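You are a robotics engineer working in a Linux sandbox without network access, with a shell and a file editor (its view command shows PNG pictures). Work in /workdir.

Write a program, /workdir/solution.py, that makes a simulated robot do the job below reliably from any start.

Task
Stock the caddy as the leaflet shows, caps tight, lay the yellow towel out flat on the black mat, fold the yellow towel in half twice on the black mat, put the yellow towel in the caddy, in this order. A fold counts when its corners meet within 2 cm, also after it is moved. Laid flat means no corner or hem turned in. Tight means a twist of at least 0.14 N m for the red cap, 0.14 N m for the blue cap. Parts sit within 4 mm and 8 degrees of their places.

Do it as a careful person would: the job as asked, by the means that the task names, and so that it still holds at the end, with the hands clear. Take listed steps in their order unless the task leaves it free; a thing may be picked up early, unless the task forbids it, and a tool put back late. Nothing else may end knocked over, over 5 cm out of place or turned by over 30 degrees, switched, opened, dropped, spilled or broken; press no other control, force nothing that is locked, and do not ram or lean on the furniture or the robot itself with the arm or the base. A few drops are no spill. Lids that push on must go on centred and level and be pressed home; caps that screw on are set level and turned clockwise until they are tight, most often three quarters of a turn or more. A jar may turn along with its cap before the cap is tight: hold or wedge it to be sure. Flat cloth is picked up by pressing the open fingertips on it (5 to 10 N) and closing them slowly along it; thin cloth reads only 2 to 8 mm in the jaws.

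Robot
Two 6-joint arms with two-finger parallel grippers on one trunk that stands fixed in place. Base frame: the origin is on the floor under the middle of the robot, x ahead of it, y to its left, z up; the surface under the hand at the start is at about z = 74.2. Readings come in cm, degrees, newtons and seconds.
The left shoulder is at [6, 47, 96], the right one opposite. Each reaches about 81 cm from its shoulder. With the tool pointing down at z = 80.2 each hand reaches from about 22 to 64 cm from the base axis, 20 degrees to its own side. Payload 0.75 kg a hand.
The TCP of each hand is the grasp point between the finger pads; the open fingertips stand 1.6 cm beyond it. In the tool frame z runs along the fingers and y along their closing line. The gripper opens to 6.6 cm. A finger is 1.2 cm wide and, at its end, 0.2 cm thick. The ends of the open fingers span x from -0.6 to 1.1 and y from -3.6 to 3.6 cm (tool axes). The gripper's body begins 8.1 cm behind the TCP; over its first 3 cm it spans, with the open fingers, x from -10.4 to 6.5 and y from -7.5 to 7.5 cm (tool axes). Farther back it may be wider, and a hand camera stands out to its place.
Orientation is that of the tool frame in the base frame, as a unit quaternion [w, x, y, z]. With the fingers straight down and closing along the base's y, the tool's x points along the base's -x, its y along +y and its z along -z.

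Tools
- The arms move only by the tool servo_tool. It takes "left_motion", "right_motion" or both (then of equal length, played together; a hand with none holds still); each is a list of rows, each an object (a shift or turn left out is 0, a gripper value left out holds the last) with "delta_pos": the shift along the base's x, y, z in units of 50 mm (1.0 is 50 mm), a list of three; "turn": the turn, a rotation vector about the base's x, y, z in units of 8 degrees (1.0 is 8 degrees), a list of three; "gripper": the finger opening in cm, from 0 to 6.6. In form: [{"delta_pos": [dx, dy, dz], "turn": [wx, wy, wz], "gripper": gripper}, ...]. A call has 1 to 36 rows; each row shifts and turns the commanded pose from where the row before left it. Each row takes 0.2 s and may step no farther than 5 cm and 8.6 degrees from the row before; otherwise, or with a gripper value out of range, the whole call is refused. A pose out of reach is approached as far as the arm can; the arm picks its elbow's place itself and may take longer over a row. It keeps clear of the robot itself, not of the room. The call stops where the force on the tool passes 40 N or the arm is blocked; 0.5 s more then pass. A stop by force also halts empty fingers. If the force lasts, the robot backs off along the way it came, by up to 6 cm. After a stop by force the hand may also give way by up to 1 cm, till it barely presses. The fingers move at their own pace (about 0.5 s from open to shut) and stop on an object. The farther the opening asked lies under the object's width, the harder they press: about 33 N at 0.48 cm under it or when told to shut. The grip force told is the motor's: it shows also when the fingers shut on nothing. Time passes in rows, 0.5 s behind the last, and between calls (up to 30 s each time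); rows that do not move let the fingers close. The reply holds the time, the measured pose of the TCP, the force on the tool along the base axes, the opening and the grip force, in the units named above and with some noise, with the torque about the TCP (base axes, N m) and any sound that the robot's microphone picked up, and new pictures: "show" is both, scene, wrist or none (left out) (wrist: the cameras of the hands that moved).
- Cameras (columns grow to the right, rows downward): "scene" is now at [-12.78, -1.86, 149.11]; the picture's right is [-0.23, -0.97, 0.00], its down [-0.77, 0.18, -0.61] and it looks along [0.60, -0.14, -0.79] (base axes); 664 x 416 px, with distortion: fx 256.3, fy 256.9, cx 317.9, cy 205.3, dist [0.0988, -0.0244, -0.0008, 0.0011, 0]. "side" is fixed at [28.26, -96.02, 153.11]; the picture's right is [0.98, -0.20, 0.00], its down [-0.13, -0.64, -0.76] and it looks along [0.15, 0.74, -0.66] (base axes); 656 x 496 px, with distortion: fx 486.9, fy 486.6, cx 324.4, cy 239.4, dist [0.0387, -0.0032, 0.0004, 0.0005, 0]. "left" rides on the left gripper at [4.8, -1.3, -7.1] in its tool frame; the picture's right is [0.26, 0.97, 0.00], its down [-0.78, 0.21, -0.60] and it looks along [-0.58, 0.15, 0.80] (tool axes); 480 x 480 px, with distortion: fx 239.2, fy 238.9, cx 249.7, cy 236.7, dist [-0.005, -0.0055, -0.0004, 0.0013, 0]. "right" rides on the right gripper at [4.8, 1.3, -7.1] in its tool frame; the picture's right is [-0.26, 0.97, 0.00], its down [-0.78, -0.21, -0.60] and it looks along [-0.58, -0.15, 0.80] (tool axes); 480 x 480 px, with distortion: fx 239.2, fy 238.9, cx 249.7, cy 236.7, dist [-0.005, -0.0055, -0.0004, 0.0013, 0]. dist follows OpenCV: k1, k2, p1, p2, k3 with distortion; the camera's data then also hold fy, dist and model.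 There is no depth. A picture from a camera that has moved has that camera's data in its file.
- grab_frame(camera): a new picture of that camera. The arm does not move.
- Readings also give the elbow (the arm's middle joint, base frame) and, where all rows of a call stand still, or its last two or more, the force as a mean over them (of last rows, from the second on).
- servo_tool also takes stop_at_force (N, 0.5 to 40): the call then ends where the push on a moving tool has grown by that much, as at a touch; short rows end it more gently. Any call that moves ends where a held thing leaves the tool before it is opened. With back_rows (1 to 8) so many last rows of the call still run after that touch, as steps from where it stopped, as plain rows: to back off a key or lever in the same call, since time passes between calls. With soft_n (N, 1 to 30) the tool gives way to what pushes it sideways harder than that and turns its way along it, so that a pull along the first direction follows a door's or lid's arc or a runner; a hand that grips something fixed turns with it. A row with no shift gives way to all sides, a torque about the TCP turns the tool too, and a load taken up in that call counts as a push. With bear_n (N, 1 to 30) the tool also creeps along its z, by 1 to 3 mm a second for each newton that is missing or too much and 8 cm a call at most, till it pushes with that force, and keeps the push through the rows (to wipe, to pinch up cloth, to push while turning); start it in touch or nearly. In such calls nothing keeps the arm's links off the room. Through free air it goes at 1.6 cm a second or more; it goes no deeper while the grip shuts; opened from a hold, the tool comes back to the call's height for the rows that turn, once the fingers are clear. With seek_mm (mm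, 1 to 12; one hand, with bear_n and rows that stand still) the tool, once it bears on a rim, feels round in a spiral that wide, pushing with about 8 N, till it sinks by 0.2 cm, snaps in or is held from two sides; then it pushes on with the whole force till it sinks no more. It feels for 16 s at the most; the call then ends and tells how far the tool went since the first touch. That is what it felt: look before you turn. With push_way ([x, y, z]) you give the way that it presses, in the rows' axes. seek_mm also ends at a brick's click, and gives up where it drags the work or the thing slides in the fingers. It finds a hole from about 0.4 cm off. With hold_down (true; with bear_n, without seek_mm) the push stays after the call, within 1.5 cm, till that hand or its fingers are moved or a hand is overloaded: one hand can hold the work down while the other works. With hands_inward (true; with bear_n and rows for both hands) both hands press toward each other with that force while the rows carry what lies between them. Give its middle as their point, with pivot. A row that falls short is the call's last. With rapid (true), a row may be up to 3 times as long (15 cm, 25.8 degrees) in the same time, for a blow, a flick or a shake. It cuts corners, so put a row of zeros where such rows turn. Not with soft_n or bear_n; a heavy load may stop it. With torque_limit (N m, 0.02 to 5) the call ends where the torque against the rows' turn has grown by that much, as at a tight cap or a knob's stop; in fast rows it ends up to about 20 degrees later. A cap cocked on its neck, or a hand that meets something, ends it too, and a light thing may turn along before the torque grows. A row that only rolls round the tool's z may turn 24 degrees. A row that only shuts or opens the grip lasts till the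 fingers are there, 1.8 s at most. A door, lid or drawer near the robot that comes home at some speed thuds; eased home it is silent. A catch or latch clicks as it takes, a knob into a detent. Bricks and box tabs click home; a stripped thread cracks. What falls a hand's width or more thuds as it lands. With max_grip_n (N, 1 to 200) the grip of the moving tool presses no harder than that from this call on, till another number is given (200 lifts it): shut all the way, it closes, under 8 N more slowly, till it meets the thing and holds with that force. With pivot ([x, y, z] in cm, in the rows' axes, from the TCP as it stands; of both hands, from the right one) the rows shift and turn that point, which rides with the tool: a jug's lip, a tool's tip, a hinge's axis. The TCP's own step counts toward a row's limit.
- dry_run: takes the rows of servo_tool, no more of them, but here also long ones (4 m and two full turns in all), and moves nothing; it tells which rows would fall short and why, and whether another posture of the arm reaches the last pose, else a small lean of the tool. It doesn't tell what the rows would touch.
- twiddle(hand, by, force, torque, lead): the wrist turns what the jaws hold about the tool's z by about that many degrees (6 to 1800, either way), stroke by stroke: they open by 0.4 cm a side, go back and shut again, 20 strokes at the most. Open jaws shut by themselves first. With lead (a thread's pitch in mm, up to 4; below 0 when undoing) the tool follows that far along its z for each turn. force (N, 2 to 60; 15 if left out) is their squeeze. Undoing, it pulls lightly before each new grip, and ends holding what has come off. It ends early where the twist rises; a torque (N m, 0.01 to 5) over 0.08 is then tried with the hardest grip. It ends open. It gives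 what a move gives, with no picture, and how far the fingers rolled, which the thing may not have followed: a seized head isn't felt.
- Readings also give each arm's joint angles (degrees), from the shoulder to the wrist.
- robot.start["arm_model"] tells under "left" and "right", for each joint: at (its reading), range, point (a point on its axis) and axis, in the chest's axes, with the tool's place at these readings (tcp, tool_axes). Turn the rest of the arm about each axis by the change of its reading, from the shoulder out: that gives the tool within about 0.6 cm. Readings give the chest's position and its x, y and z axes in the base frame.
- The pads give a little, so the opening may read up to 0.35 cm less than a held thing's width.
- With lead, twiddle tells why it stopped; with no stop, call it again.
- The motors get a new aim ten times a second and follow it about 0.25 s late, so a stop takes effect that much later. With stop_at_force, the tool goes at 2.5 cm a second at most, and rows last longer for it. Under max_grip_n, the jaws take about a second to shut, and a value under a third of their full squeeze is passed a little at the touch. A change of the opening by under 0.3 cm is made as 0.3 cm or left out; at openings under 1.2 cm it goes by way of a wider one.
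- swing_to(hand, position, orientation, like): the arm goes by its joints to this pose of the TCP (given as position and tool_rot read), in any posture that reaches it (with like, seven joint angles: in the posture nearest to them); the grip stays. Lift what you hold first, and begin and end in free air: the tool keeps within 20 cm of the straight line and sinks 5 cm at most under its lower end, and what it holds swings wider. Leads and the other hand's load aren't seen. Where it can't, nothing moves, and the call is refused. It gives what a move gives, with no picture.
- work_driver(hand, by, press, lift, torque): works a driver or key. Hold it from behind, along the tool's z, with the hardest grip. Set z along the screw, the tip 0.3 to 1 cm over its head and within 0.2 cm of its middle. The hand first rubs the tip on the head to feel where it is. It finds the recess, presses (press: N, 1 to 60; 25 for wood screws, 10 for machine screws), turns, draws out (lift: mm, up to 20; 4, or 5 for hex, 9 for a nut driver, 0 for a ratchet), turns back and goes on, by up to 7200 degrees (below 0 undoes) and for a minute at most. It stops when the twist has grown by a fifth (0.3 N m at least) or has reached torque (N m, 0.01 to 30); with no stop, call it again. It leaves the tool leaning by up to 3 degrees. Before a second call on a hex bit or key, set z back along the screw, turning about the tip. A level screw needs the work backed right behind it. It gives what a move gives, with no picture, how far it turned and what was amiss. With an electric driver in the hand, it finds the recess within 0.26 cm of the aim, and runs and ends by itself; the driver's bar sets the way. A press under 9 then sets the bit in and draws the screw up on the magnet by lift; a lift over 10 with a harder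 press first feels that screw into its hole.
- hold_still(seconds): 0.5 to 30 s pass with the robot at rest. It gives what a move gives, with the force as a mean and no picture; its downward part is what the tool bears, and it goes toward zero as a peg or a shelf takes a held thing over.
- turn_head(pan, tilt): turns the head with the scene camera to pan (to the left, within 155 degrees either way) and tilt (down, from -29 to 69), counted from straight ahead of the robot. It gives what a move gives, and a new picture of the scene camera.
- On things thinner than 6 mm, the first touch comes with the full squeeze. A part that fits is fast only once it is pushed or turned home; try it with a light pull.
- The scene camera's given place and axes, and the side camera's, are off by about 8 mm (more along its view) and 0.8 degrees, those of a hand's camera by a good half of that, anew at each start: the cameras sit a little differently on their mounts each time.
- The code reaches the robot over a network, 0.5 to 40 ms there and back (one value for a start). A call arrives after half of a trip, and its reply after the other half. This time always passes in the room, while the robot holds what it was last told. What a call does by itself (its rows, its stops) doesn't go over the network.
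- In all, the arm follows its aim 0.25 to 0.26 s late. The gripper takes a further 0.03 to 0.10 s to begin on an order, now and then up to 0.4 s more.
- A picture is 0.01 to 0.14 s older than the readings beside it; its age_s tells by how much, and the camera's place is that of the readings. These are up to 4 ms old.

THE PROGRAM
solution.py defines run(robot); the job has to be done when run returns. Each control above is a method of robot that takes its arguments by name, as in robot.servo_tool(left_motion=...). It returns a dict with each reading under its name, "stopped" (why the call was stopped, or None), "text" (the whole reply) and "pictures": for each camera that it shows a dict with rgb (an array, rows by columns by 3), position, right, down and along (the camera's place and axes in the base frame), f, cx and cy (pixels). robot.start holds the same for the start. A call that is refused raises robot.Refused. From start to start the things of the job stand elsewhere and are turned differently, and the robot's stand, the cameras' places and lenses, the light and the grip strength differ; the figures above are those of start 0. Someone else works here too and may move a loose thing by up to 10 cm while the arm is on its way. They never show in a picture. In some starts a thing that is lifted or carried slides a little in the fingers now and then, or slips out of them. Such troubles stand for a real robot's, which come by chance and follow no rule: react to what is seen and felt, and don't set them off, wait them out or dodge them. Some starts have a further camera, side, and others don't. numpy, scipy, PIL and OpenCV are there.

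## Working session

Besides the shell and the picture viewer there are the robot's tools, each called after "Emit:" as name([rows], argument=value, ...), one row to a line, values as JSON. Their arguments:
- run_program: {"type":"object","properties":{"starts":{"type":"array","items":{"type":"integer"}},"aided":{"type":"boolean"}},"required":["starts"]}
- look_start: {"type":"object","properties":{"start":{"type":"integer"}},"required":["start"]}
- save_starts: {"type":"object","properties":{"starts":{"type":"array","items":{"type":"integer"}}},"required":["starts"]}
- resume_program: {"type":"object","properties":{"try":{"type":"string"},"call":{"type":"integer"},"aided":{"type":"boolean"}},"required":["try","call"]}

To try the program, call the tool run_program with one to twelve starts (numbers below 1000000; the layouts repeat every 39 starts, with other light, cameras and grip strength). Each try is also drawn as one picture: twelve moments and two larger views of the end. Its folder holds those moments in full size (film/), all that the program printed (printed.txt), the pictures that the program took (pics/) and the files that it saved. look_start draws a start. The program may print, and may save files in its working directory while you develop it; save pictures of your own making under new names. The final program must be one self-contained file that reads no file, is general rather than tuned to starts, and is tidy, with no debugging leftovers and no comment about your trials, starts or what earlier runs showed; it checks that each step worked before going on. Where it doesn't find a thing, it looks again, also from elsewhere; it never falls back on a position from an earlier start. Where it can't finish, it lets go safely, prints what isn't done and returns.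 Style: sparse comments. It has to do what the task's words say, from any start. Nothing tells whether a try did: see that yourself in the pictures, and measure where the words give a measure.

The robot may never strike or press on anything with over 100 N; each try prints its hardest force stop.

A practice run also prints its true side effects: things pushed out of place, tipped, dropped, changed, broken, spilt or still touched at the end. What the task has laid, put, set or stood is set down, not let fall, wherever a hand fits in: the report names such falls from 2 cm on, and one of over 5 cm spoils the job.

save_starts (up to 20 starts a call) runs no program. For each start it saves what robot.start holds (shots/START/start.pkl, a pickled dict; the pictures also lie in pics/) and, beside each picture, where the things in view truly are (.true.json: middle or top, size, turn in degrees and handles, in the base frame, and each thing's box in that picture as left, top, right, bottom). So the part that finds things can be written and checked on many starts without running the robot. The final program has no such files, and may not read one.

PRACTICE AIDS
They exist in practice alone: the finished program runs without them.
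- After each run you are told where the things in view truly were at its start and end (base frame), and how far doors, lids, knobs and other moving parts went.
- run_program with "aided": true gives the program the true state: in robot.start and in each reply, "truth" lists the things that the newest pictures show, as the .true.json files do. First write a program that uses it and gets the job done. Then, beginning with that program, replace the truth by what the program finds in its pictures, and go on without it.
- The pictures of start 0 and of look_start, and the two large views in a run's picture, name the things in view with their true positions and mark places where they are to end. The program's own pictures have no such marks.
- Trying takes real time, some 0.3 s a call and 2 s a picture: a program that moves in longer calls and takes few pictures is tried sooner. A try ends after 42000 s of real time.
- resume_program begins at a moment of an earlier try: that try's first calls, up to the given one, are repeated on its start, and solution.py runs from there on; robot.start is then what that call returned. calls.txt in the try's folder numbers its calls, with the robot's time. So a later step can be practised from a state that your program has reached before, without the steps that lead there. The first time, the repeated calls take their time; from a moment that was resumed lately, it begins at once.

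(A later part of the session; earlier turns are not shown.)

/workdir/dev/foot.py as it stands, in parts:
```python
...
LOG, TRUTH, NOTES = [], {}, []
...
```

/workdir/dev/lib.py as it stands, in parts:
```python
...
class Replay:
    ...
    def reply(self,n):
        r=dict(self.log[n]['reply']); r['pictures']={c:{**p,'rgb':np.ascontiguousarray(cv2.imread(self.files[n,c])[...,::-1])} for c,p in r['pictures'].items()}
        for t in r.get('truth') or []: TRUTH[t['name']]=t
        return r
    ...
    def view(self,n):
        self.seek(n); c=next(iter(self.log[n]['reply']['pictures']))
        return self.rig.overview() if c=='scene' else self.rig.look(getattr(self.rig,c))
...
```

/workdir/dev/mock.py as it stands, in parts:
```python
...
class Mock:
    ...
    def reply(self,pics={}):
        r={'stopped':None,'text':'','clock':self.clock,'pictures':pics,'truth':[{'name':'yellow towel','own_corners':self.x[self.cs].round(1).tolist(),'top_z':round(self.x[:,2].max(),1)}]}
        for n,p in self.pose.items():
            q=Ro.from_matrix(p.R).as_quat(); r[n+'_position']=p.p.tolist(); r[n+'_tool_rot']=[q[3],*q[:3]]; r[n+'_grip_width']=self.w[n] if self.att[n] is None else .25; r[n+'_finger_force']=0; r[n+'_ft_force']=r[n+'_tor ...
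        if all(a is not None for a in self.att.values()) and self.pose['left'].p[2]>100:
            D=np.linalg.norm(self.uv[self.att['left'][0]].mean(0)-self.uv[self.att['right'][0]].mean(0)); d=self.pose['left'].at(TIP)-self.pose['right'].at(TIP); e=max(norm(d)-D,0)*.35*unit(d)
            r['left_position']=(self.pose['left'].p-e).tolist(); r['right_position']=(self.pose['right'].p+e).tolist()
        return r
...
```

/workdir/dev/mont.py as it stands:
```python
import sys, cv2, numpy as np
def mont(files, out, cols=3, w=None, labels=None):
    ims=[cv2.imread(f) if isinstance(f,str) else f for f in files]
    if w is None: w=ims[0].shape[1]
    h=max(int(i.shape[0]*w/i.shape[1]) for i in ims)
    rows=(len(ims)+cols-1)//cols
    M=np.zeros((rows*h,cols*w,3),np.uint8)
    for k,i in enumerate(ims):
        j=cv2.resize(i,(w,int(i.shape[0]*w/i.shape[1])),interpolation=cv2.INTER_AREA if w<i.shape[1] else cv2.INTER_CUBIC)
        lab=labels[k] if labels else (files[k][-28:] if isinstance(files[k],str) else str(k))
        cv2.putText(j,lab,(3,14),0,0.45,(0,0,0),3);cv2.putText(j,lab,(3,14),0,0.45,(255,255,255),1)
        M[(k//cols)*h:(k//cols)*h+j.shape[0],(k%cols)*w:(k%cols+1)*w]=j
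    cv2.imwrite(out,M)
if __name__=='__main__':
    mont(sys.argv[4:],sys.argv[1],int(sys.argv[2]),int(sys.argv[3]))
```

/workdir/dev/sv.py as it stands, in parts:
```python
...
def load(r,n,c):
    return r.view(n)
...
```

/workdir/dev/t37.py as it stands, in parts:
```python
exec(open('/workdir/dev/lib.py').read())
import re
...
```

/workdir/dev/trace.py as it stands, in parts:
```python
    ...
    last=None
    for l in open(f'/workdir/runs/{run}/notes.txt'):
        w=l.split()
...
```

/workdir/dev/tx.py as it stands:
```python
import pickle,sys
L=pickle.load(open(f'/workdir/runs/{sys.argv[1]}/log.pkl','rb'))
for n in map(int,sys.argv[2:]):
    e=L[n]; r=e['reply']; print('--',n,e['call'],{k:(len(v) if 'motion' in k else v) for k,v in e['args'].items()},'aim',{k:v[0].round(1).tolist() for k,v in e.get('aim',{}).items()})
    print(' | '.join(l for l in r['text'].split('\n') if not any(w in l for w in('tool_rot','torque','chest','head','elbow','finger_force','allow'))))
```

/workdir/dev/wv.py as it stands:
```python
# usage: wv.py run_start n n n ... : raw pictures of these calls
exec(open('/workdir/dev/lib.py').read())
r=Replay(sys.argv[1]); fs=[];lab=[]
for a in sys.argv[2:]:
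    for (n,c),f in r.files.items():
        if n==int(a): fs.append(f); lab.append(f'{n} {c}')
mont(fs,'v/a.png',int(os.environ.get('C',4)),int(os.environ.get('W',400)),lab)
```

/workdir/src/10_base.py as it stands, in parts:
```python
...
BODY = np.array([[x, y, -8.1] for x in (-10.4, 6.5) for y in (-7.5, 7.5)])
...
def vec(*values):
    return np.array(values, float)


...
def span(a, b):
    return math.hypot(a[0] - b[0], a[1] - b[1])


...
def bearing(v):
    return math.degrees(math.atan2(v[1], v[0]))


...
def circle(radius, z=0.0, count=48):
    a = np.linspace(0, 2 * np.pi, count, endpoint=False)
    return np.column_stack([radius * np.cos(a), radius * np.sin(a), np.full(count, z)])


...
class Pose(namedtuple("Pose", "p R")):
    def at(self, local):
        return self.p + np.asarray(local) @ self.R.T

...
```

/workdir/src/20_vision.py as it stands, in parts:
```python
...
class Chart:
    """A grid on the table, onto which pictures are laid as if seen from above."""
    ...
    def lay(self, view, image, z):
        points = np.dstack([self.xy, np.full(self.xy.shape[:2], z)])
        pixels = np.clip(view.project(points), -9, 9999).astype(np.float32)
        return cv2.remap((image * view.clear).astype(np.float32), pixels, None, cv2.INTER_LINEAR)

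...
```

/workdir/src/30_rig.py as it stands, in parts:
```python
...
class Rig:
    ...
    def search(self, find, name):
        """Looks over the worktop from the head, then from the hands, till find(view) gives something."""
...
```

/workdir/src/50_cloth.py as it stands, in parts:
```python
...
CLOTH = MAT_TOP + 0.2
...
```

View /workdir/v/a.png

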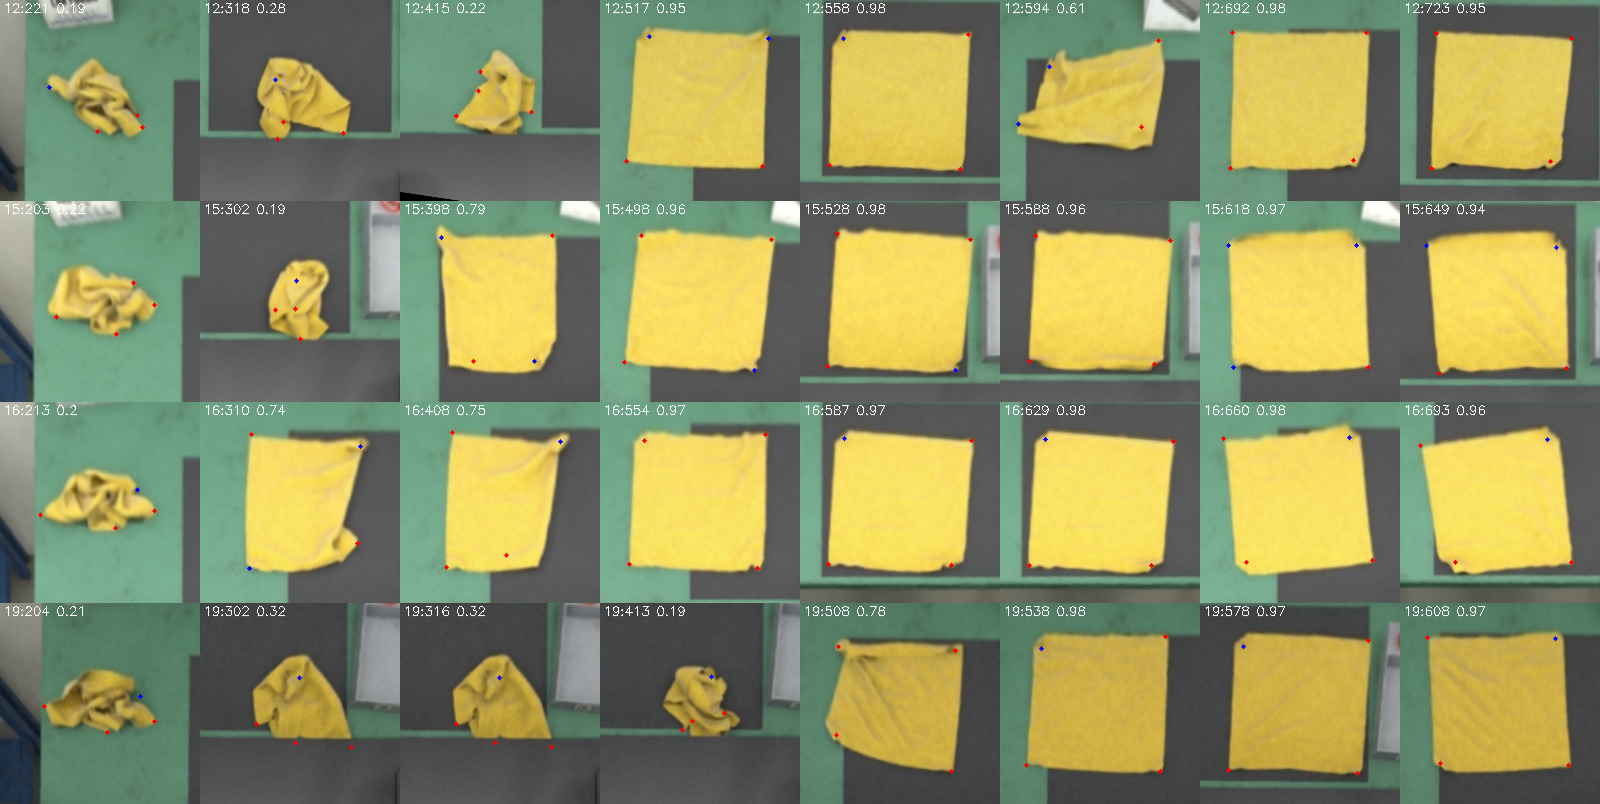

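```bash
cd /workdir && python3 dev/tx.py 036_start18 498 499 500 501 502 505 506 | cut -c1-700; C=4 W=400 python3 dev/wv.py 036_start18 473 476 495 496 497 503 504 507 508
```

```text
-- 498 servo_tool {'left_motion': 6, 'right_motion': 6} aim {'left': [49.6, -5.2, 77.8], 'right': [49.9, -18.9, 79.0]}
clock: 640.6 | left_position: [48.42, -5.69, 76.96] | left_ft_force: [-11.0, 8.6, 4.4] | left_grip_width: 0.18 | left_joint angles: [45.0, 66.4, 0.0, 41.5, 29.2, 47.8, -61.2] | right_position: [49.02, -18.48, 78.76] | right_ft_force: [-7.3, -1.4, 2.1] | right_grip_width: 0.22 | right_joint angles: [21.6, 40.5, 0.0, 90.7, 47.6, 46.4, -103.0]
-- 499 servo_tool {'right_motion': 1, 'left_motion': 1} aim {'left': [50.7, -4.7, 78.6], 'right': [50.9, -19.3, 78.2]}
clock: 641.5 | left_position: [48.9, -5.55, 76.36] | left_ft_force: [11.3, -14.5, -3.7] | left_grip_width: 0.2 | left_joint angles: [44.5, 65.6, 0.0, 45.5, 33.0, 42.6, -65.4] | right_position: [49.7, -18.61, 77.98] | right_ft_force: [-4.6, -0.3, 2.8] | right_grip_width: 0.22 | right_joint angles: [21.2, 42.1, 0.0, 89.4, 47.8, 46.0, -103.4]
-- 500 servo_tool {'right_motion': 1, 'left_motion': 1} aim {'left': [51.3, -4.2, 77.3], 'right': [51.1, -19.6, 77.4]}
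clock: 642.2 | left_position: [49.3, -5.49, 76.59] | left_ft_force: [-11.1, 7.0, 4.4] | left_grip_width: 0.2 | left_joint angles: [44.5, 65.6, 0.0, 44.9, 31.8, 42.5, -64.9] | right_position: [49.75, -18.64, 77.29] | right_ft_force: [-6.5, 0.6, 4.5] | right_grip_width: 0.22 | right_joint angles: [21.1, 43.1, 0.0, 89.2, 48.7, 45.6, -104.4]
-- 501 servo_tool {'right_motion': 1, 'left_motion': 1} aim {'left': [51.4, -3.8, 76.5], 'right': [51.2, -19.8, 77.2]}
clock: 642.9 | left_position: [49.46, -5.43, 76.35] | left_ft_force: [-5.4, -0.1, 5.4] | left_grip_width: 0.2 | left_joint angles: [44.3, 66.0, 0.0, 44.7, 32.5, 42.2, -65.4] | right_position: [49.92, -18.63, 77.15] | right_ft_force: [-7.3, 0.6, 5.1] | right_grip_width: 0.22 | right_joint angles: [21.1, 43.3, 0.0, 88.9, 48.7, 45.4, -104.1]
-- 502 servo_tool {'right_motion': 1, 'left_motion': 1} aim {'left': [51.3, -3.5, 76.0], 'right': [51.1, -20.1, 77.9]}
clock: 643.6 | left_position: [49.46, -5.42, 76.28] | left_ft_force: [0.8, -7.2, 5.0] | left_grip_width: 0.2 | left_joint angles: [44.2, 66.2, 0.0, 44.5, 32.8, 42.5, -65.8] | right_position: [49.96, -18.69, 77.05] | right_ft_force: [9.2, 9.0, -2.3] | right_grip_width: 0.22 | right_joint angles: [21.1, 43.2, 0.0, 89.3, 48.8, 44.7, -104.4]
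-- 505 servo_tool {'right_motion': 1, 'left_motion': 1} aim {'left': [51.3, -3.5, 76.0], 'right': [51.1, -20.1, 77.9]}
clock: 644.6 | left_position: [51.24, -3.46, 75.58] | left_ft_force: [0.8, -0.3, 2.8] | left_mean force: [0.42, -1.64, 3.06] | left_grip_width: 2.2 | left_joint angles: [42.0, 66.6, 0.0, 44.8, 32.3, 42.6, -65.7] | right_position: [50.58, -20.47, 76.77] | right_ft_force: [7.0, 1.7, -3.4] | right_mean force: [7.56, 3.4, -3.28] | right_grip_width: 2.2 | right_joint angles: [19.2, 43.2, 0.0, 89.8, 48.0, 44.6, -104.4]
-- 506 servo_tool {'right_motion': 4, 'left_motion': 4} aim {'left': [49.9, -5.4, 82.7], 'right': [50.5, -18.2, 83.9]}
clock: 645.9 | left_position: [49.35, -4.7, 79.38] | left_ft_force: [1.5, -1.8, -5.6] | left_grip_width: 2.2 | left_joint angles: [44.2, 65.5, 0.0, 37.4, 24.9, 54.2, -52.7] | right_position: [49.85, -18.68, 82.11] | right_ft_force: [1.1, 0.7, -5.9] | right_grip_width: 2.2 | right_joint angles: [21.1, 37.3, 0.0, 88.9, 44.0, 49.7, -96.2]
```

View /workdir/v/a.png

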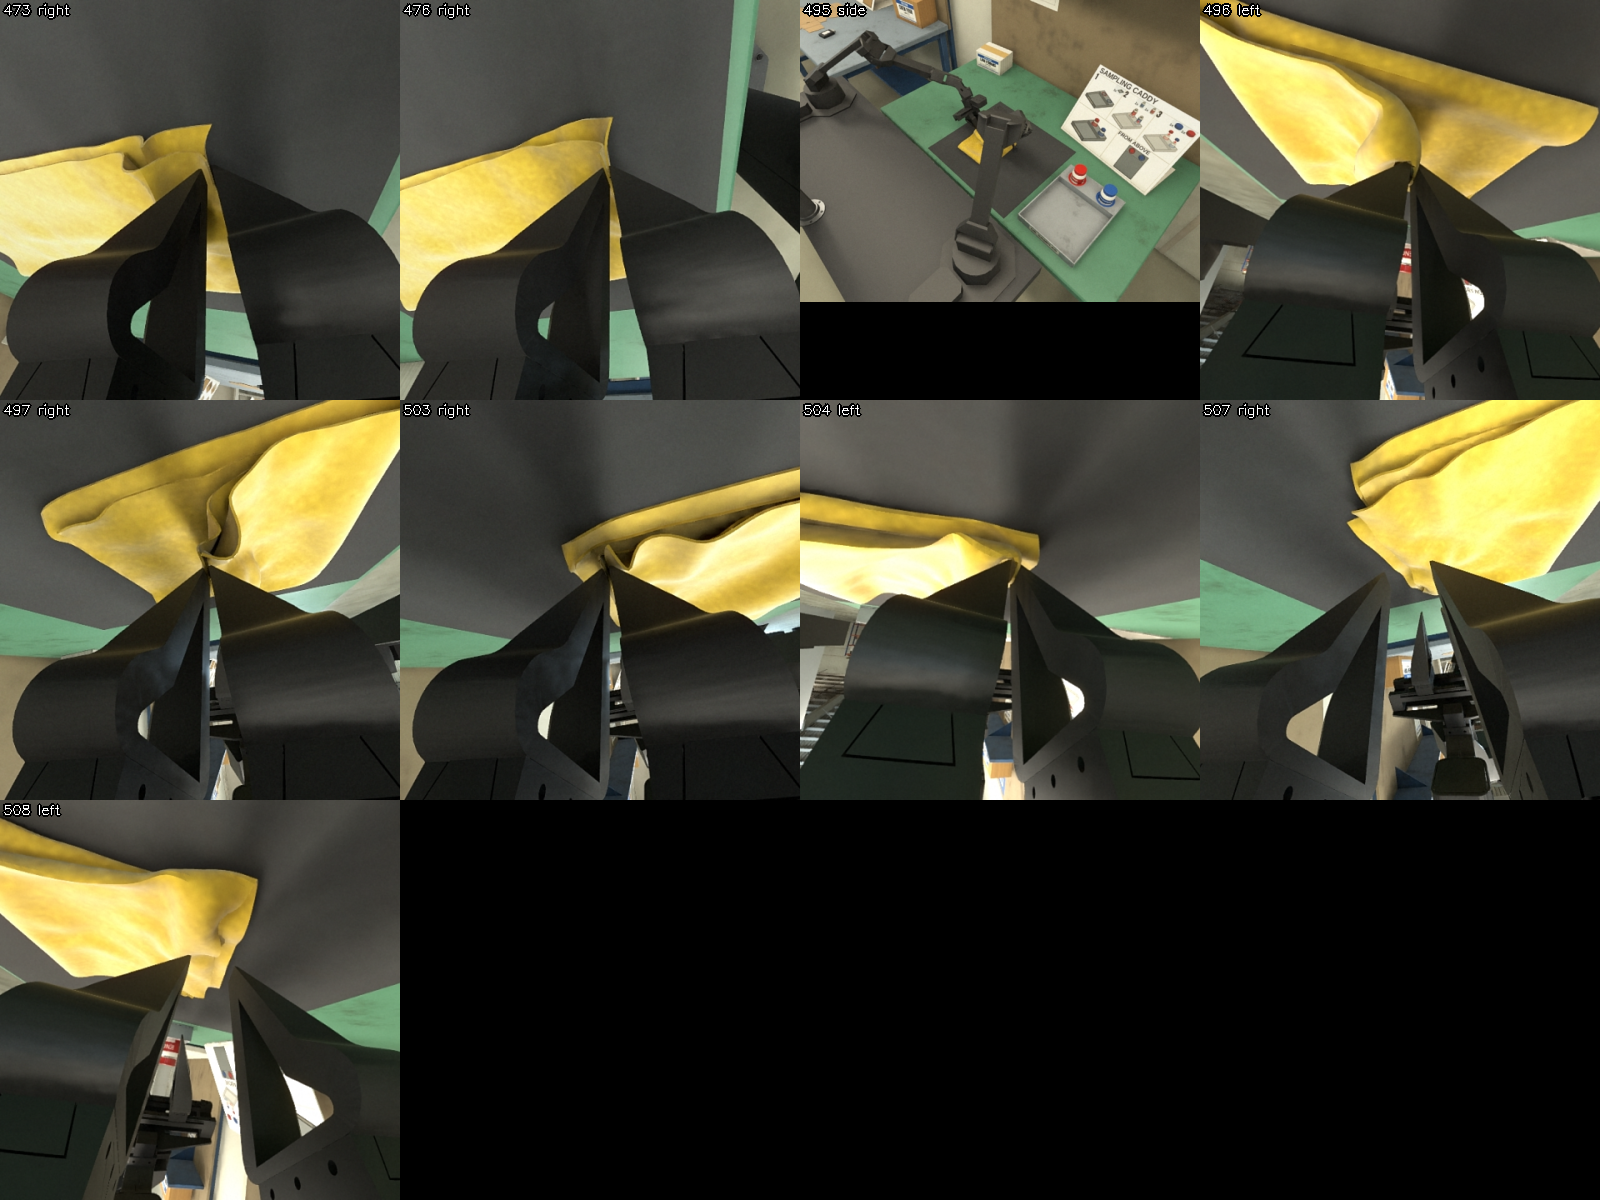

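```bash
cd /workdir && cat > dev/fz.py <<'E'
# usage: fz.py run_start:n,n ... : top-down charts of wrist pictures round the 'find' point, with true corners
exec(open('/workdir/dev/lib.py').read())
ims=[];CELL=0.06;H=float(os.environ.get('H',6))
for a in sys.argv[1:]:
    run,ns=a.split(':'); r=Replay(run)
    notes=[l.split() for l in open(r.dir+'/notes.txt')]
    finds={int(w[0]):w for w in notes if w[1:2]==['find']}
    for n in ([k for k,w in finds.items() if w[2]==ns] if not ns[0].isdigit() else map(int,ns.split(','))):
        v=r.view(n); r.reply(n); w=finds[n]; c=vec(float(w[3][1:]),float(w[4])); ch=Chart(c-H,c+H,CELL)
        im=np.dstack([ch.lay(v,v.rgb[...,k].astype(np.float32),CLOTH) for k in (2,1,0)]); im=np.ascontiguousarray(np.clip(im,0,255).astype(np.uint8)[::-1,::-1])
        S=im.shape[0]; px=lambda p:(int(S-1-(p[1]-ch.low[1])/CELL),int(S-1-(p[0]-ch.low[0])/CELL))
        for p in TRUTH.get('yellow towel',{}).get('own_corners',[]):
            cv2.circle(im,px(p),3,(0,0,255),-1)
            if span(p,c)<H: cv2.putText(im,'%.1f'%(p[2]-74.2),(px(p)[0]+5,px(p)[1]),0,.45,(255,0,0),1)
        cv2.drawMarker(im,px(c),(0,255,0),0,8)
        cv2.putText(im,f"{run.split('start')[1]}:{n} {w[2]}",(3,12),0,.42,(255,255,255),1); ims.append(im)
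cols=int(os.environ.get('C',8)); ims=[cv2.resize(i,ims[0].shape[1::-1]) for i in ims]; ims+=[0*ims[0]]*(-len(ims)%cols)
cv2.imwrite('/workdir/v/a.png',np.vstack([np.hstack(ims[i:i+cols]) for i in range(0,len(ims),cols)]))
E
python3 dev/fz.py 036_start4:square 036_start14:square 036_start18:square 036_start20:square 036_start16:square 036_start12:square; grep -n "class Chart" -A22 src/20_vision.py; grep -n "class View" -A62 src/20_vision.py
```

```text
72:class Chart:
73-    """A grid on the table, onto which pictures are laid as if seen from above."""
74-
75-    def __init__(self, low, high, cell):
76-        self.low, self.cell = vec(*low[:2]), cell
77-        axes = [np.arange(low[i], high[i], cell) for i in (0, 1)]
78-        self.xy = np.stack(np.meshgrid(*axes, indexing="ij"), -1)
79-
80-    def lay(self, view, image, z):
81-        points = np.dstack([self.xy, np.full(self.xy.shape[:2], z)])
82-        pixels = np.clip(view.project(points), -9, 9999).astype(np.float32)
83-        return cv2.remap((image * view.clear).astype(np.float32), pixels, None, cv2.INTER_LINEAR)
84-
85-    def mean(self, image, outer, inner=-1.0):
86-        reach = int(outer / self.cell) + 1
87-        radius = np.hypot(*np.mgrid[-reach:reach + 1, -reach:reach + 1]) * self.cell
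88-        kernel = ((radius <= outer) & (radius > inner)).astype(np.float32)
89-        return cv2.filter2D(image, -1, kernel / kernel.sum(), borderType=cv2.BORDER_CONSTANT)
90-
91-    def peak(self, score):
92-        index = np.unravel_index(score.argmax(), score.shape)
93-        return self.xy[index], float(score[index])
94-
15:class View:
16-    """A picture, the pose of its camera, and maps of how much each pixel is of each colour."""
17-
18-    def __init__(self, picture, pose, cast):
19-        self.pose = pose
20-        self.K = np.array([[picture["f"], 0, picture["cx"]],
21-                           [0, picture.get("fy", picture["f"]), picture["cy"]], [0, 0, 1.0]])
22-        self.dist = np.array(picture.get("dist", [0.0] * 5), float)
23-        rgb = cv2.GaussianBlur(picture["rgb"].astype(np.float32), (0, 0), 0.7)
24-        self.rgb = rgb = (rgb + 4) / np.exp(cast)
25-        self.clear = np.ones(rgb.shape[:2], np.float32)
26-        r, g, b = rgb[..., 0], rgb[..., 1], rgb[..., 2]
27-        warm, cool, light = np.log(r / g), np.log(b / g), rgb.mean(2)
28-        self.share = {
29-            "green": ramp(np.minimum(-0.55 * warm, -cool), 0.04, 0.11),
30-            "yellow": ramp(-cool, 0.3, 0.55) * ramp(warm, -0.2, -0.05) * ramp(warm, 0.65, 0.45),
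31-            "red": ramp(warm, 0.2, 0.45) * ramp(cool, -0.55, -0.35),
32-            "blue": ramp(cool, 0.12, 0.28),
33-        }
34-        plain = 1 - np.minimum(sum(self.share.values()), 1)
35-        self.share["white"] = plain * ramp(light, 105, 140)
36-        self.share["dark"] = plain - self.share["white"]
37-        self.field = {"light": light, "white": rgb.min(2), "red": r - (g + b) / 2, "blue": b - (r + g) / 2,
38-                      "yellow": (r + g) / 2 - b, "not green": (r + b) / 2 - g, "shade": -light}
39-
40-    def project(self, points, pose=None):
41-        c = (pose or self.pose).local(np.atleast_2d(points))
42-        depth = np.maximum(c[..., 2], 1e-3)
43-        x, y = c[..., 0] / depth, c[..., 1] / depth
44-        k1, k2, p1, p2, k3 = self.dist
45-        r2 = np.minimum(x * x + y * y, 3.0)
46-        scale = 1 + r2 * (k1 + r2 * (k2 + r2 * k3))
47-        u = x * scale + 2 * p1 * x * y + p2 * (r2 + 2 * x * x)
48-        v = y * scale + p1 * (r2 + 2 * y * y) + 2 * p2 * x * y
49-        return np.stack([u * self.K[0, 0] + self.K[0, 2], v * self.K[1, 1] + self.K[1, 2]], -1)
50-
51-    def rays(self, pixels):
52-        flat = cv2.undistortPointsIter(np.asarray(pixels, float).reshape(-1, 1, 2), self.K, self.dist,
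53-                                       None, None, (3, 30, 1e-8)).reshape(-1, 2)
54-        return np.column_stack([flat, np.ones(len(flat))]) @ self.pose.R.T
55-
56-    def on_plane(self, pixels, z):
57-        rays = self.rays(pixels)
58-        return self.pose.p + rays * ((z - self.pose.p[2]) / rays[:, 2])[:, None]
59-
60-    def hide(self, points, margin):
61-        mask = np.zeros(self.clear.shape, np.uint8)
62-        pixels = np.clip(self.project(points), -4000, 4000).astype(np.int32)
63-        cv2.fillConvexPoly(mask, cv2.convexHull(pixels), 1)
64-        self.clear[cv2.dilate(mask, np.ones((2 * margin + 1,) * 2)) > 0] = 0
65-
66-    def hide_fingers(self, hand, width):
67-        back = FINGER[[1, 2]] + 2.75 * (FINGER[[0, 3]] - FINGER[[1, 2]])
68-        for side in (1, -1):
69-            self.hide(hand.at((np.vstack([FINGER, back]) + vec(0, width / 2, 0)) * vec(1, side, 1)), 4)
70-
71-
72-class Chart:
73-    """A grid on the table, onto which pictures are laid as if seen from above."""
74-
75-    def __init__(self, low, high, cell):
76-        self.low, self.cell = vec(*low[:2]), cell
77-        axes = [np.arange(low[i], high[i], cell) for i in (0, 1)]
```

View /workdir/v/a.png

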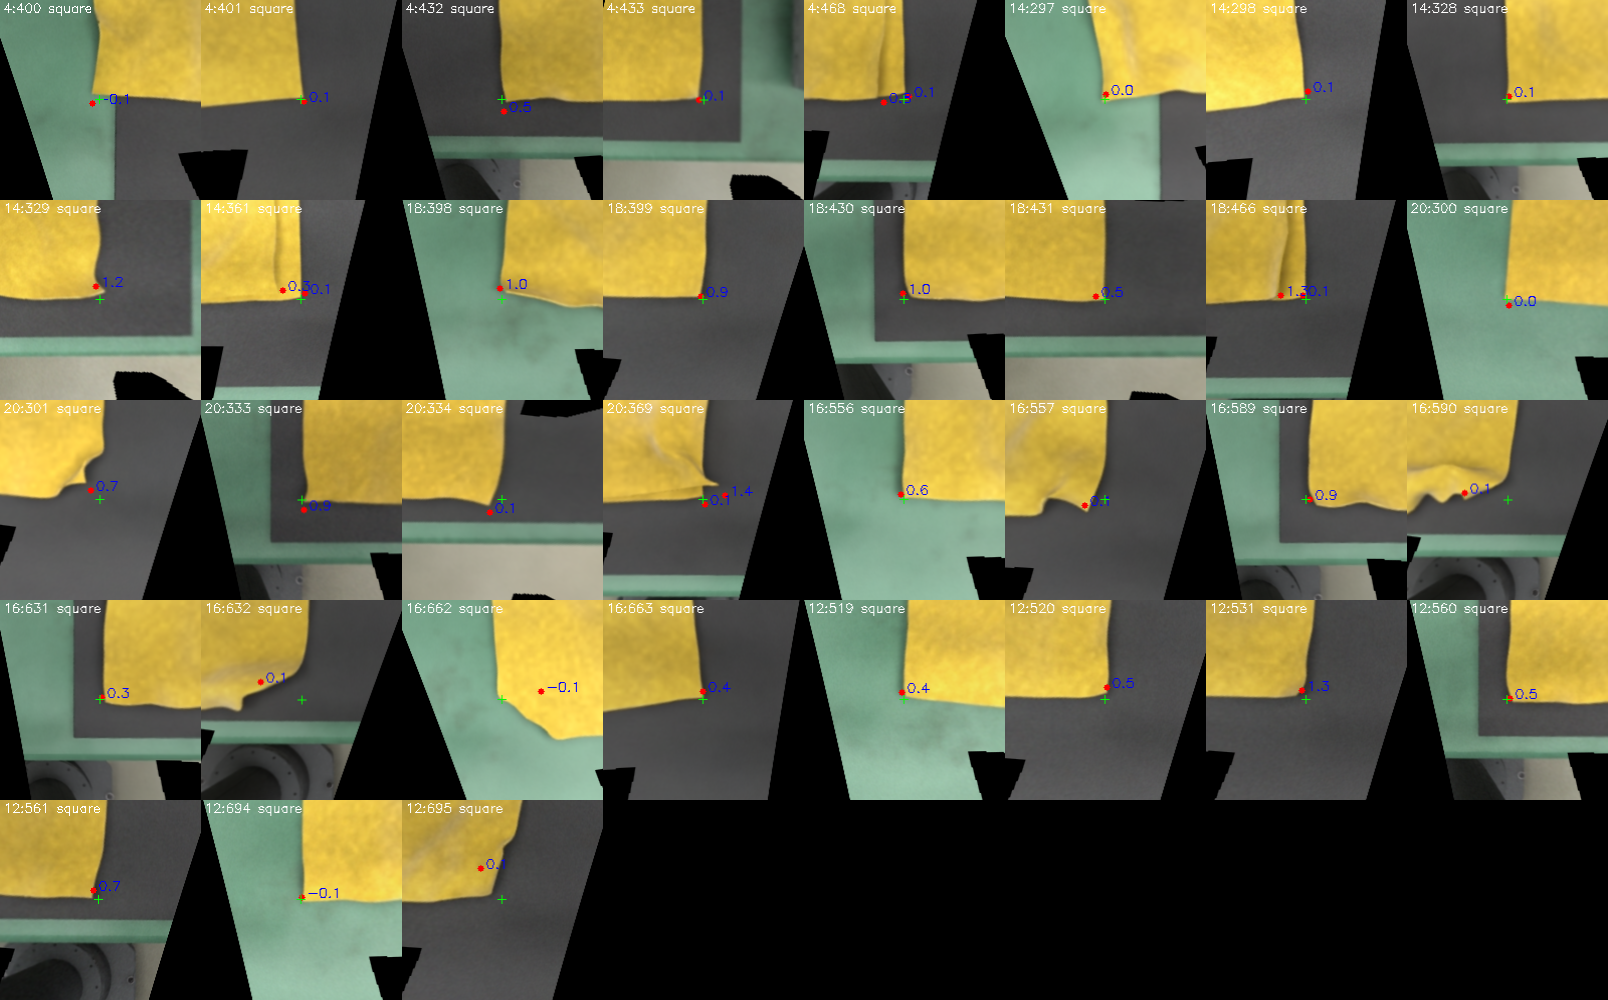

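```bash
cd /workdir && python3 - <<'E'
import glob
for s in (4,12,14,15,16,17,18,19,20):
    seq=[];prev=''
    for l in open(f'runs/036_start{s}/notes.txt'):
        w=l.split()
        if len(w)<2: continue
        if w[1]=='stretch': seq.append('%s/%s'%(w[2][:4],w[3][:4])); n=w[0]
        elif w[1] in('second','beside','state'): prev=w[1]
        elif w[1] in('@hang','FAIL') and seq:
            print(s,n,prev[:3],' '.join(seq),'FAIL' if w[1]=='FAIL' else ''); seq=[]
E
```

```text
4 258 bes 28.4/0.69 30.0/0.71 31.5/0.76 33.2/0.74 34.6/0.91 36.0/1.06 37.4/1.30 38.5/1.76 39.5/2.36 
4 284 sec 26.2/0.99 27.3/1.41 28.1/2.24 
4 357 bes 28.6/0.55 30.1/0.61 31.7/0.66 33.3/0.61 34.9/0.63 36.3/0.78 37.7/1.01 38.9/1.37 40.1/1.75 41.1/2.38 
4 384 sec 26.1/1.16 27.7/1.22 29.1/1.35 30.2/1.89 31.3/2.34 
4 415 sta 28.5/0.55 30.0/0.72 30.3/1.99 31.0/2.91 
12 280 bes 28.5/0.66 30.1/0.63 31.7/0.58 33.4/0.54 34.9/0.60 36.4/0.69 37.7/0.99 38.8/1.42 39.7/2.09 40.5/2.87 
12 307 sec 23.8/0.83 25.4/0.87 26.9/0.96 28.1/1.35 29.2/1.79 FAIL
12 377 bes 28.4/0.74 30.1/0.68 31.8/0.55 33.4/0.59 35.0/0.57 36.5/0.68 37.9/0.80 39.1/1.26 40.1/1.81 41.0/2.46 
12 404 sec 28.1/1.02 29.7/1.03 31.3/1.10 32.2/1.75 33.9/1.63 FAIL
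12 475 bes 28.4/0.74 30.1/0.64 31.6/0.70 33.2/0.69 34.9/0.56 36.4/0.68 37.9/0.74 39.1/1.13 40.3/1.51 41.5/1.89 42.5/2.48 
12 503 sec 26.5/1.09 28.1/1.09 29.5/1.34 30.5/1.86 31.3/2.63 
12 543 sta 28.2/0.95 29.5/1.22 29.9/2.39 
12 576 sta 28.1/1.07 29.7/1.00 31.0/1.28 31.8/2.08 32.3/3.13 
12 651 bes 28.7/0.36 30.4/0.25 31.9/0.34 33.5/0.39 35.0/0.49 36.1/0.98 37.1/1.55 38.1/2.12 
12 678 sec 27.7/0.77 29.1/0.94 30.1/1.56 31.1/2.11 
12 708 sta 28.3/0.69 28.8/1.78 29.1/3.15 
14 254 bes 28.6/0.47 30.2/0.54 31.7/0.56 33.4/0.54 34.8/0.74 36.0/1.08 37.2/1.51 38.2/2.09 39.0/2.83 
14 281 sec 28.3/0.83 29.7/1.06 31.0/1.40 31.9/2.08 33.1/2.46 
14 311 sta 28.6/0.49 29.9/0.79 30.1/2.14 
15 260 bes 28.7/0.46 30.3/0.42 31.9/0.52 33.5/0.51 34.9/0.71 36.3/0.94 37.4/1.49 38.3/2.14 
15 289 sec 28.3/0.87 29.9/0.82 31.4/0.94 32.5/1.53 33.7/1.88 35.4/1.86 FAIL
15 358 bes 28.1/0.99 29.7/1.07 31.2/1.14 32.8/1.18 34.1/1.43 35.3/1.78 36.2/2.47 
15 385 sec 24.7/1.51 26.2/1.66 27.3/2.07 28.5/2.51 
15 456 bes 28.6/0.55 30.2/0.53 31.9/0.51 33.5/0.50 35.0/0.69 36.4/0.87 37.6/1.24 38.7/1.82 39.6/2.43 
15 484 sec 28.0/1.14 29.6/1.17 31.0/1.36 31.9/2.02 32.7/2.83 
15 514 sta 28.5/0.58 29.1/1.50 29.5/2.68 
15 566 sta 28.2/0.98 30.0/0.80 30.9/1.47 31.5/2.45 
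15 574 sta 28.5/0.61 29.8/0.90 30.0/2.23 
15 605 sta 28.5/0.66 30.0/0.77 31.1/1.30 31.7/2.20 
15 634 sta 28.0/1.10 29.3/1.35 29.7/2.52 
16 270 bes 28.4/0.71 29.9/0.81 31.6/0.68 33.1/0.73 34.5/0.96 35.7/1.28 36.8/1.75 37.8/2.38 
16 296 sec 25.8/0.89 27.0/1.25 28.0/1.80 29.0/2.40 
16 368 bes 28.5/0.62 29.9/0.74 31.6/0.70 33.1/0.73 34.7/0.75 36.1/0.91 37.2/1.37 38.2/1.95 39.0/2.76 
16 394 sec 24.9/0.97 26.3/1.10 27.1/1.86 27.7/2.90 
16 512 bes 28.5/0.58 30.2/0.46 31.8/0.45 33.4/0.40 34.8/0.66 36.1/0.94 37.4/1.16 38.6/1.55 39.6/2.11 
16 540 sec 26.1/0.69 27.3/1.10 28.9/1.07 29.5/2.05 29.9/3.25 
16 571 sta 28.4/0.68 29.9/0.68 30.5/1.67 30.7/2.94 
16 604 sta 28.5/0.56 30.1/0.55 31.1/1.13 31.7/2.16 
16 614 sta 28.4/0.65 30.1/0.51 30.6/1.51 30.9/2.75 
16 646 sta 28.1/1.04 29.7/0.95 31.0/1.25 31.6/2.22 
16 677 sta 28.8/0.25 29.8/0.82 30.1/2.05 30.5/3.20 
17 259 bes 28.6/0.48 30.1/0.61 31.8/0.53 33.4/0.54 35.1/0.52 36.3/0.86 37.8/1.00 39.1/1.31 40.2/1.84 41.0/2.59 
17 285 sec 28.2/0.93 29.6/1.16 30.3/2.01 FAIL
17 356 bes 28.2/0.94 29.8/0.91 31.6/0.79 33.2/0.75 34.8/0.82 36.3/0.89 37.6/1.19 38.8/1.55 39.7/2.28 
17 383 sec 28.2/0.89 29.8/0.90 31.0/1.31 31.7/2.17 
17 412 sta 28.3/0.79 29.3/1.35 29.4/2.79 
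17 442 sta 28.2/0.90 29.5/1.25 30.2/2.12 
17 450 sta 28.3/0.72 28.9/1.79 29.1/3.12 
17 483 sta 27.9/1.18 29.5/1.14 31.1/1.19 32.0/1.90 32.9/2.56 
17 512 sta 26.7/1.01 27.8/1.50 28.0/2.92 
17 584 bes 28.8/0.35 30.2/0.49 31.9/0.44 33.6/0.31 35.1/0.43 36.6/0.54 37.8/0.94 38.8/1.46 40.1/1.81 FAIL
18 257 bes 28.5/0.63 30.1/0.58 31.7/0.58 33.2/0.63 34.6/0.75 35.9/1.09 36.9/1.57 37.9/2.20 
18 284 sec 28.1/1.03 29.7/0.97 30.9/1.40 32.0/1.83 FAIL
18 355 bes 28.2/0.94 29.8/0.85 31.5/0.74 32.9/0.87 34.6/0.77 36.1/0.85 37.6/0.97 38.9/1.17 40.0/1.65 41.3/1.93 42.7/2.06 
18 382 sec 27.8/1.29 29.3/1.33 30.6/1.63 31.6/2.20 
18 413 sta 28.4/0.73 30.0/0.75 30.4/1.87 30.7/3.13 
19 263 bes 28.6/0.52 30.1/0.63 31.7/0.59 33.3/0.62 35.1/0.46 36.4/0.72 37.9/0.89 39.1/1.25 40.4/1.60 41.3/2.28 
19 291 sec 27.0/1.01 28.5/1.08 29.9/1.35 31.1/1.68 32.5/1.92 FAIL
19 375 bes 28.7/0.39 30.3/0.40 31.8/0.52 33.4/0.54 34.9/0.61 36.4/0.66 37.7/0.93 38.9/1.37 39.9/1.94 40.7/2.69 
19 402 sec 28.3/0.83 29.9/0.81 30.9/1.45 32.1/1.79 34.1/1.42 FAIL
19 469 bes 28.5/0.65 30.1/0.62 31.4/0.87 32.8/1.09 34.1/1.38 35.2/1.92 36.0/2.62 
19 495 sec 27.6/1.48 29.1/1.58 30.6/1.69 31.5/2.44 
19 525 sta 27.9/0.64 29.2/0.87 29.8/1.86 30.6/2.69 
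19 555 sta 28.2/0.90 29.8/0.93 30.7/1.64 31.4/2.46 
19 564 sta 28.1/0.91 29.8/0.89 30.4/1.87 30.7/3.08 
19 595 sta 28.0/1.08 29.6/1.07 30.7/1.60 31.2/2.62 
20 258 bes 28.7/0.39 30.2/0.55 31.5/0.81 32.6/1.24 33.5/1.97 34.3/2.75 
20 285 sec 26.2/1.11 27.7/1.23 28.6/1.85 29.8/2.22 
20 315 sta 28.4/0.61 30.0/0.65 30.4/1.79 30.7/3.12 
```

```bash
cd /workdir && grep -h RESYNC runs/036_start*/notes.txt | cut -c1-230 | sed 's/^[0-9]* //' | sed 's/[0-9.]\+/N/g' | sort | uniq -c | sort -rn | head -20; grep -n RESYNC runs/036_start15/notes.txt | cut -c1-260 | head; sed -n '/^29[0-9] /p;/^28[5-9] /p;/^30[0-3] /p' runs/036_start19/notes.txt | cut -c1-200
```

```text
     15 RESYNC right ["right hand out of reach, approached as far as the arm can: row N (row N: the arm would meet the robot's body; short by N cm and N degrees)"]
      5 RESYNC right stopped in row N (right hand): the held thing left the tool; the commanded pose is now the measured one
      5 RESYNC left stopped in row N (right hand): the held thing left the tool; the commanded pose is now the measured one
      4 RESYNC right stopped in row N (left hand): the held thing left the tool; the commanded pose is now the measured one
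      4 RESYNC left stopped in row N (left hand): the held thing left the tool; the commanded pose is now the measured one
      3 RESYNC left ["left hand out of reach, approached as far as the arm can: row N (row N: the arm would meet the robot's body; short by N cm and N degrees)"]
      2 RESYNC left ['left hand out of reach, approached as far as the arm can: row N (row N: joint N at its end (N is at the shoulder); short by N cm and N degrees)']
      1 RESYNC right stopped in row N (right hand): the force on the tool passed its limit at N N (the readings are from after the stop); the commanded pose is now the measured one
      1 RESYNC right stopped in row N (right hand): the force on the tool passed its limit at N N (the readings are from after the stop) (hand on the robot's body); the commanded pose is now the measured one
      1 RESYNC right stopped in row N (right hand): the arm was blocked (arm near the robot's body); the commanded pose is now the measured one
      1 RESYNC right ['right hand out of reach, approached as far as the arm can: row N (row N: joint N at its end (N is at the shoulder); short by N cm and N degrees)']
163:290 RESYNC left stopped in row 1 (left hand): the held thing left the tool; the commanded pose is now the measured one
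164:290 RESYNC right stopped in row 1 (left hand): the held thing left the tool; the commanded pose is now the measured one
174:309 RESYNC right ["right hand out of reach, approached as far as the arm can: row 1 (row 1: the arm would meet the robot's body; short by 0.0 cm and 0.0 degrees)"]
176:310 RESYNC right ["right hand out of reach, approached as far as the arm can: row 1 (row 1: the arm would meet the robot's body; short by 0.0 cm and 0.0 degrees)"]
190:333 RESYNC left ['left hand out of reach, approached as far as the arm can: row 6 (row 6: joint 2 at its end (1 is at the shoulder); short by 0.2 cm and 0.0 degrees)']
343:535 RESYNC right ["right hand out of reach, approached as far as the arm can: row 1 (row 1: the arm would meet the robot's body; short by 0.7 cm and 0.0 degrees)"]
351:546 RESYNC right ["right hand out of reach, approached as far as the arm can: row 1 (row 1: the arm would meet the robot's body; short by 0.6 cm and 0.0 degrees)"]
352:547 RESYNC right ["right hand out of reach, approached as far as the arm can: row 1 (row 1: the arm would meet the robot's body; short by 0.0 cm and 0.0 degrees)"]
354:548 RESYNC right ["right hand out of reach, approached as far as the arm can: row 1 (row 1: the arm would meet the robot's body; short by 0.5 cm and 0.0 degrees)"]
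360:558 RESYNC right stopped in row 6 (right hand): the force on the tool passed its limit at 41 N (the readings are from after the stop) (hand on the robot's body); the commanded pose is now the measured one
285 grip [2.73 -0.65 0.00] 0.21 4.10
285 hang right -47.04 -43.10 -30.77 -148.72
285 hang left -50.69 43.09 -30.77 -31.28
286 led [26.70 -12.83 108.51] [26.55 12.92 108.34] 0.18 0.21
287 stretch 27.04 1.01
288 stretch 28.58 1.08
289 stretch 29.90 1.35
290 stretch 31.16 1.68
291 stretch 32.52 1.92
292 RESYNC left stopped in row 1 (left hand): the held thing left the tool; the commanded pose is now the measured one
292 RESYNC right stopped in row 1 (left hand): the held thing left the tool; the commanded pose is now the measured one
292 FAIL stopped in row 1 (left hand): the held thing left the tool; the commanded pose is now the measured one
296 @down right open 0.32 top 77.8 own [[24.9,-8.5,74.3],[19.3,-31.2,72.8],[20.3,-17.8,74.2],[35.5,-18.1,75.8]]
297 open [0.35 -0.05 0.21]
299 @freed right open 0.32 top 78.5 own [[24.9,-8.5,74.3],[19.5,-31.3,72.6],[20.4,-17.9,74.1],[35.8,-18.7,77.0]]
302 @survey 338.31 open 0.32 top 78.5 own [[24.9,-8.5,74.3],[19.5,-31.3,72.6],[20.4,-17.9,74.1],[35.9,-18.7,77.0]]
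302 state 338.31 0.00 [22.95 18.78 10.03 13.68] [24.46 19.80] [100.56 170.72 178.32 115.76] 3.12 False
```

```bash
cd /workdir && cat > dev/t40.py <<'E'
exec(open('/workdir/dev/lib.py').read())
for d in sorted(glob.glob('runs/036_start*')):
    L=pickle.load(open(d+'/log.pkl','rb'))
    for n,e in enumerate(L):
        t=e['reply'].get('text','')
        if "robot's body" in t:
            for a in('left','right'):
                if (a+' hand out of reach' in t) or ('('+a+' hand)' in t and 'body' in (e['reply']['stopped'] or '')):
                    r=e['reply']; w,x,y,z=r[a+'_tool_rot']; P=Pose(vec(*r[a+'_position']),Rotation.from_quat([x,y,z,w]).as_matrix())
                    b=P.at(BODY); k=np.argsort(b[:,0])[:2]
                    import re
                    m=re.search(r'short by ([0-9.]+) cm',t)
                    print(d[-2:],n,a,P.p.round(1),'yaw %.0f'%(bearing(P.R[:,1])-90),'z',P.R[:,2].round(2),'corners',b[k[0]].round(1),b[k[1]].round(1),m and m.group(1),(r['stopped'] or '')[28:60],np.round(r[a+'_joint angles']))
E
python3 dev/t40.py; sed -n '/^54[3-9] /p;/^55[0-9] /p' runs/036_start15/notes.txt | cut -c1-180
```

```text
12 421 left [25.4 22.  76.7] yaw -73 z [ 0.05 -0.08 -1.  ] corners [15.9 26.7 84. ] [20.7 10.6 85.6] 0.6  [ 52.  18.   0. 133.   2.  24. -23.]
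12 422 left [25.3 22.  76.6] yaw -73 z [ 0.05 -0.08 -1.  ] corners [15.9 26.8 83.9] [20.6 10.6 85.5] 0.0  [ 52.  18.   0. 133.   2.  24. -23.]
12 423 left [25.2 22.  76.5] yaw -74 z [ 0.05 -0.09 -0.99] corners [15.8 26.8 83.8] [20.6 10.7 85.4] 0.0  [ 52.  18.   0. 133.   3.  23. -24.]
12 565 right [ 25.5 -28.2  76.8] yaw 86 z [ 0.05  0.13 -0.99] corners [ 17.2 -35.1  83.6] [ 18.4 -18.4  85.8] 0.4  [ 41.  13.   0. 143.  12.  17. -55.]
15 309 right [ 24.5 -21.6  76.2] yaw 80 z [ 0.    0.1  -0.99] corners [ 16.  -27.5  83.8] [ 18.9 -10.9  85.5] 0.0  [ 52.  19.   0. 132.   9.  24. -36.]
15 310 right [ 24.7 -21.5  76.1] yaw 80 z [ 0.    0.11 -0.99] corners [ 16.1 -27.4  83.6] [ 19.  -10.9  85.4] 0.0  [ 52.  19.   0. 132.   9.  24. -37.]
15 535 right [ 24.9 -26.3  76.7] yaw 83 z [ 0.03  0.09 -1.  ] corners [ 16.4 -32.6  84.1] [ 18.5 -15.9  85.6] 0.7  [ 46.  14.   0. 140.   7.  21. -44.]
15 546 right [ 25.3 -27.3  76.9] yaw 83 z [ 0.05  0.09 -0.99] corners [ 16.6 -33.5  84. ] [ 18.6 -16.8  85.7] 0.6  [ 44.  13.   0. 141.   5.  20. -43.]
15 547 right [ 25.3 -27.3  76.9] yaw 83 z [ 0.05  0.09 -0.99] corners [ 16.6 -33.6  84. ] [ 18.6 -16.9  85.6] 0.0  [ 44.  13.   0. 141.   5.  20. -43.]
15 548 right [ 25.2 -27.3  76.8] yaw 83 z [ 0.05  0.09 -0.99] corners [ 16.6 -33.6  83.9] [ 18.6 -16.9  85.6] 0.5  [ 44.  13.   0. 141.   5.  20. -43.]
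15 558 right [ 26.  -26.9  76. ] yaw 84 z [ 0.1   0.08 -0.99] corners [ 17.1 -33.2  82.7] [ 18.9 -16.4  84.3] None ): the force on the tool passed  [ 46.  16.   0. 141.  -3.  16. -35.]
15 595 right [ 25.4 -27.   76.7] yaw 83 z [ 0.03  0.1  -0.99] corners [ 17.  -33.3  84. ] [ 18.9 -16.6  85.6] 0.4  [ 44.  14.   0. 140.   8.  21. -47.]
19 306 right [ 22.4 -28.8  81.5] yaw 65 z [ 0.06  0.11 -0.99] corners [ 12.5 -32.4  88.7] [ 19.4 -17.2  90.8] 1.6  [ 46.  -1.   0. 147.   4.  28. -23.]
19 307 right [ 22.4 -28.8  81.5] yaw 65 z [ 0.06  0.11 -0.99] corners [ 12.5 -32.5  88.7] [ 19.4 -17.2  90.8] 1.6  [ 46.  -1.   0. 147.   4.  28. -23.]
19 308 right [ 22.4 -28.8  81.5] yaw 65 z [ 0.06  0.11 -0.99] corners [ 12.4 -32.5  88.7] [ 19.4 -17.2  90.8] 2.0  [ 46.  -1.   0. 147.   4.  28. -23.]
19 309 right [ 22.4 -28.8  81.4] yaw 65 z [ 0.06  0.11 -0.99] corners [ 12.4 -32.4  88.6] [ 19.4 -17.2  90.7] 0.0  [ 46.  -1.   0. 147.   4.  27. -23.]
19 313 right [ 20.4 -29.   86.8] yaw 65 z [ 0.04  0.1  -0.99] corners [ 10.5 -32.5  94.3] [ 17.6 -17.2  96. ] None ): the arm was blocked (arm near [ 50. -14.   0. 145.   3.  43. -17.]
19 419 right [ 24.  -21.1  76.5] yaw -261 z [-0.01  0.11 -0.99] corners [ 15.  -13.   85.7] [ 17.7 -29.6  83.8] 0.4  [ 52.  18.   0. 132.  10.  25. -56.]
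19 420 right [ 24.  -21.1  76.5] yaw -261 z [-0.01  0.11 -0.99] corners [ 15.  -13.   85.6] [ 17.7 -29.6  83.7] 0.0  [ 52.  18.   0. 132.  10.  25. -56.]
19 421 right [ 24.  -21.1  76.5] yaw -261 z [-0.01  0.11 -0.99] corners [ 15.  -12.9  85.6] [ 17.7 -29.5  83.7] 0.0  [ 53.  19.   0. 132.  10.  25. -55.]
546 RESYNC right ["right hand out of reach, approached as far as the arm can: row 1 (row 1: the arm would meet the robot's body; short by 0.6 cm and 0.0 degrees)"]
547 RESYNC right ["right hand out of reach, approached as far as the arm can: row 1 (row 1: the arm would meet the robot's body; short by 0.0 cm and 0.0 degrees)"]
547 pressed [0.15 0.00 -1.16] [25.56 -27.26 75.36]
548 RESYNC right ["right hand out of reach, approached as far as the arm can: row 1 (row 1: the arm would meet the robot's body; short by 0.5 cm and 0.0 degrees)"]
548 sweep 4.06 anchor slid [-0.01 -0.01 -0.01] 
549 @shut right open 0.97 top 76.8 own [[56.2,-31.1,74.3],[25.2,-28.2,74.8],[27.9,3.0,75.7],[57.1,1.1,75.0]]
550 grip [2.93 0.98 0.00] 4.06 0.10
552 find square [24.65 -28.37 74.40] [-0.02 0.01 0.00] 1.81 66.23
557 pressed [-0.13 -0.22 -0.06] [26.01 -27.02 74.26]
558 RESYNC right stopped in row 6 (right hand): the force on the tool passed its limit at 41 N (the readings are from after the stop) (hand on the robot's body); the commanded pose
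558 sweep 3.77 anchor slid [-0.16 0.20 0.25] stopped in row 6 (right hand): the force on the tool passed 
559 sweep 0.26 anchor slid [-0.04 0.11 0.10] 
```

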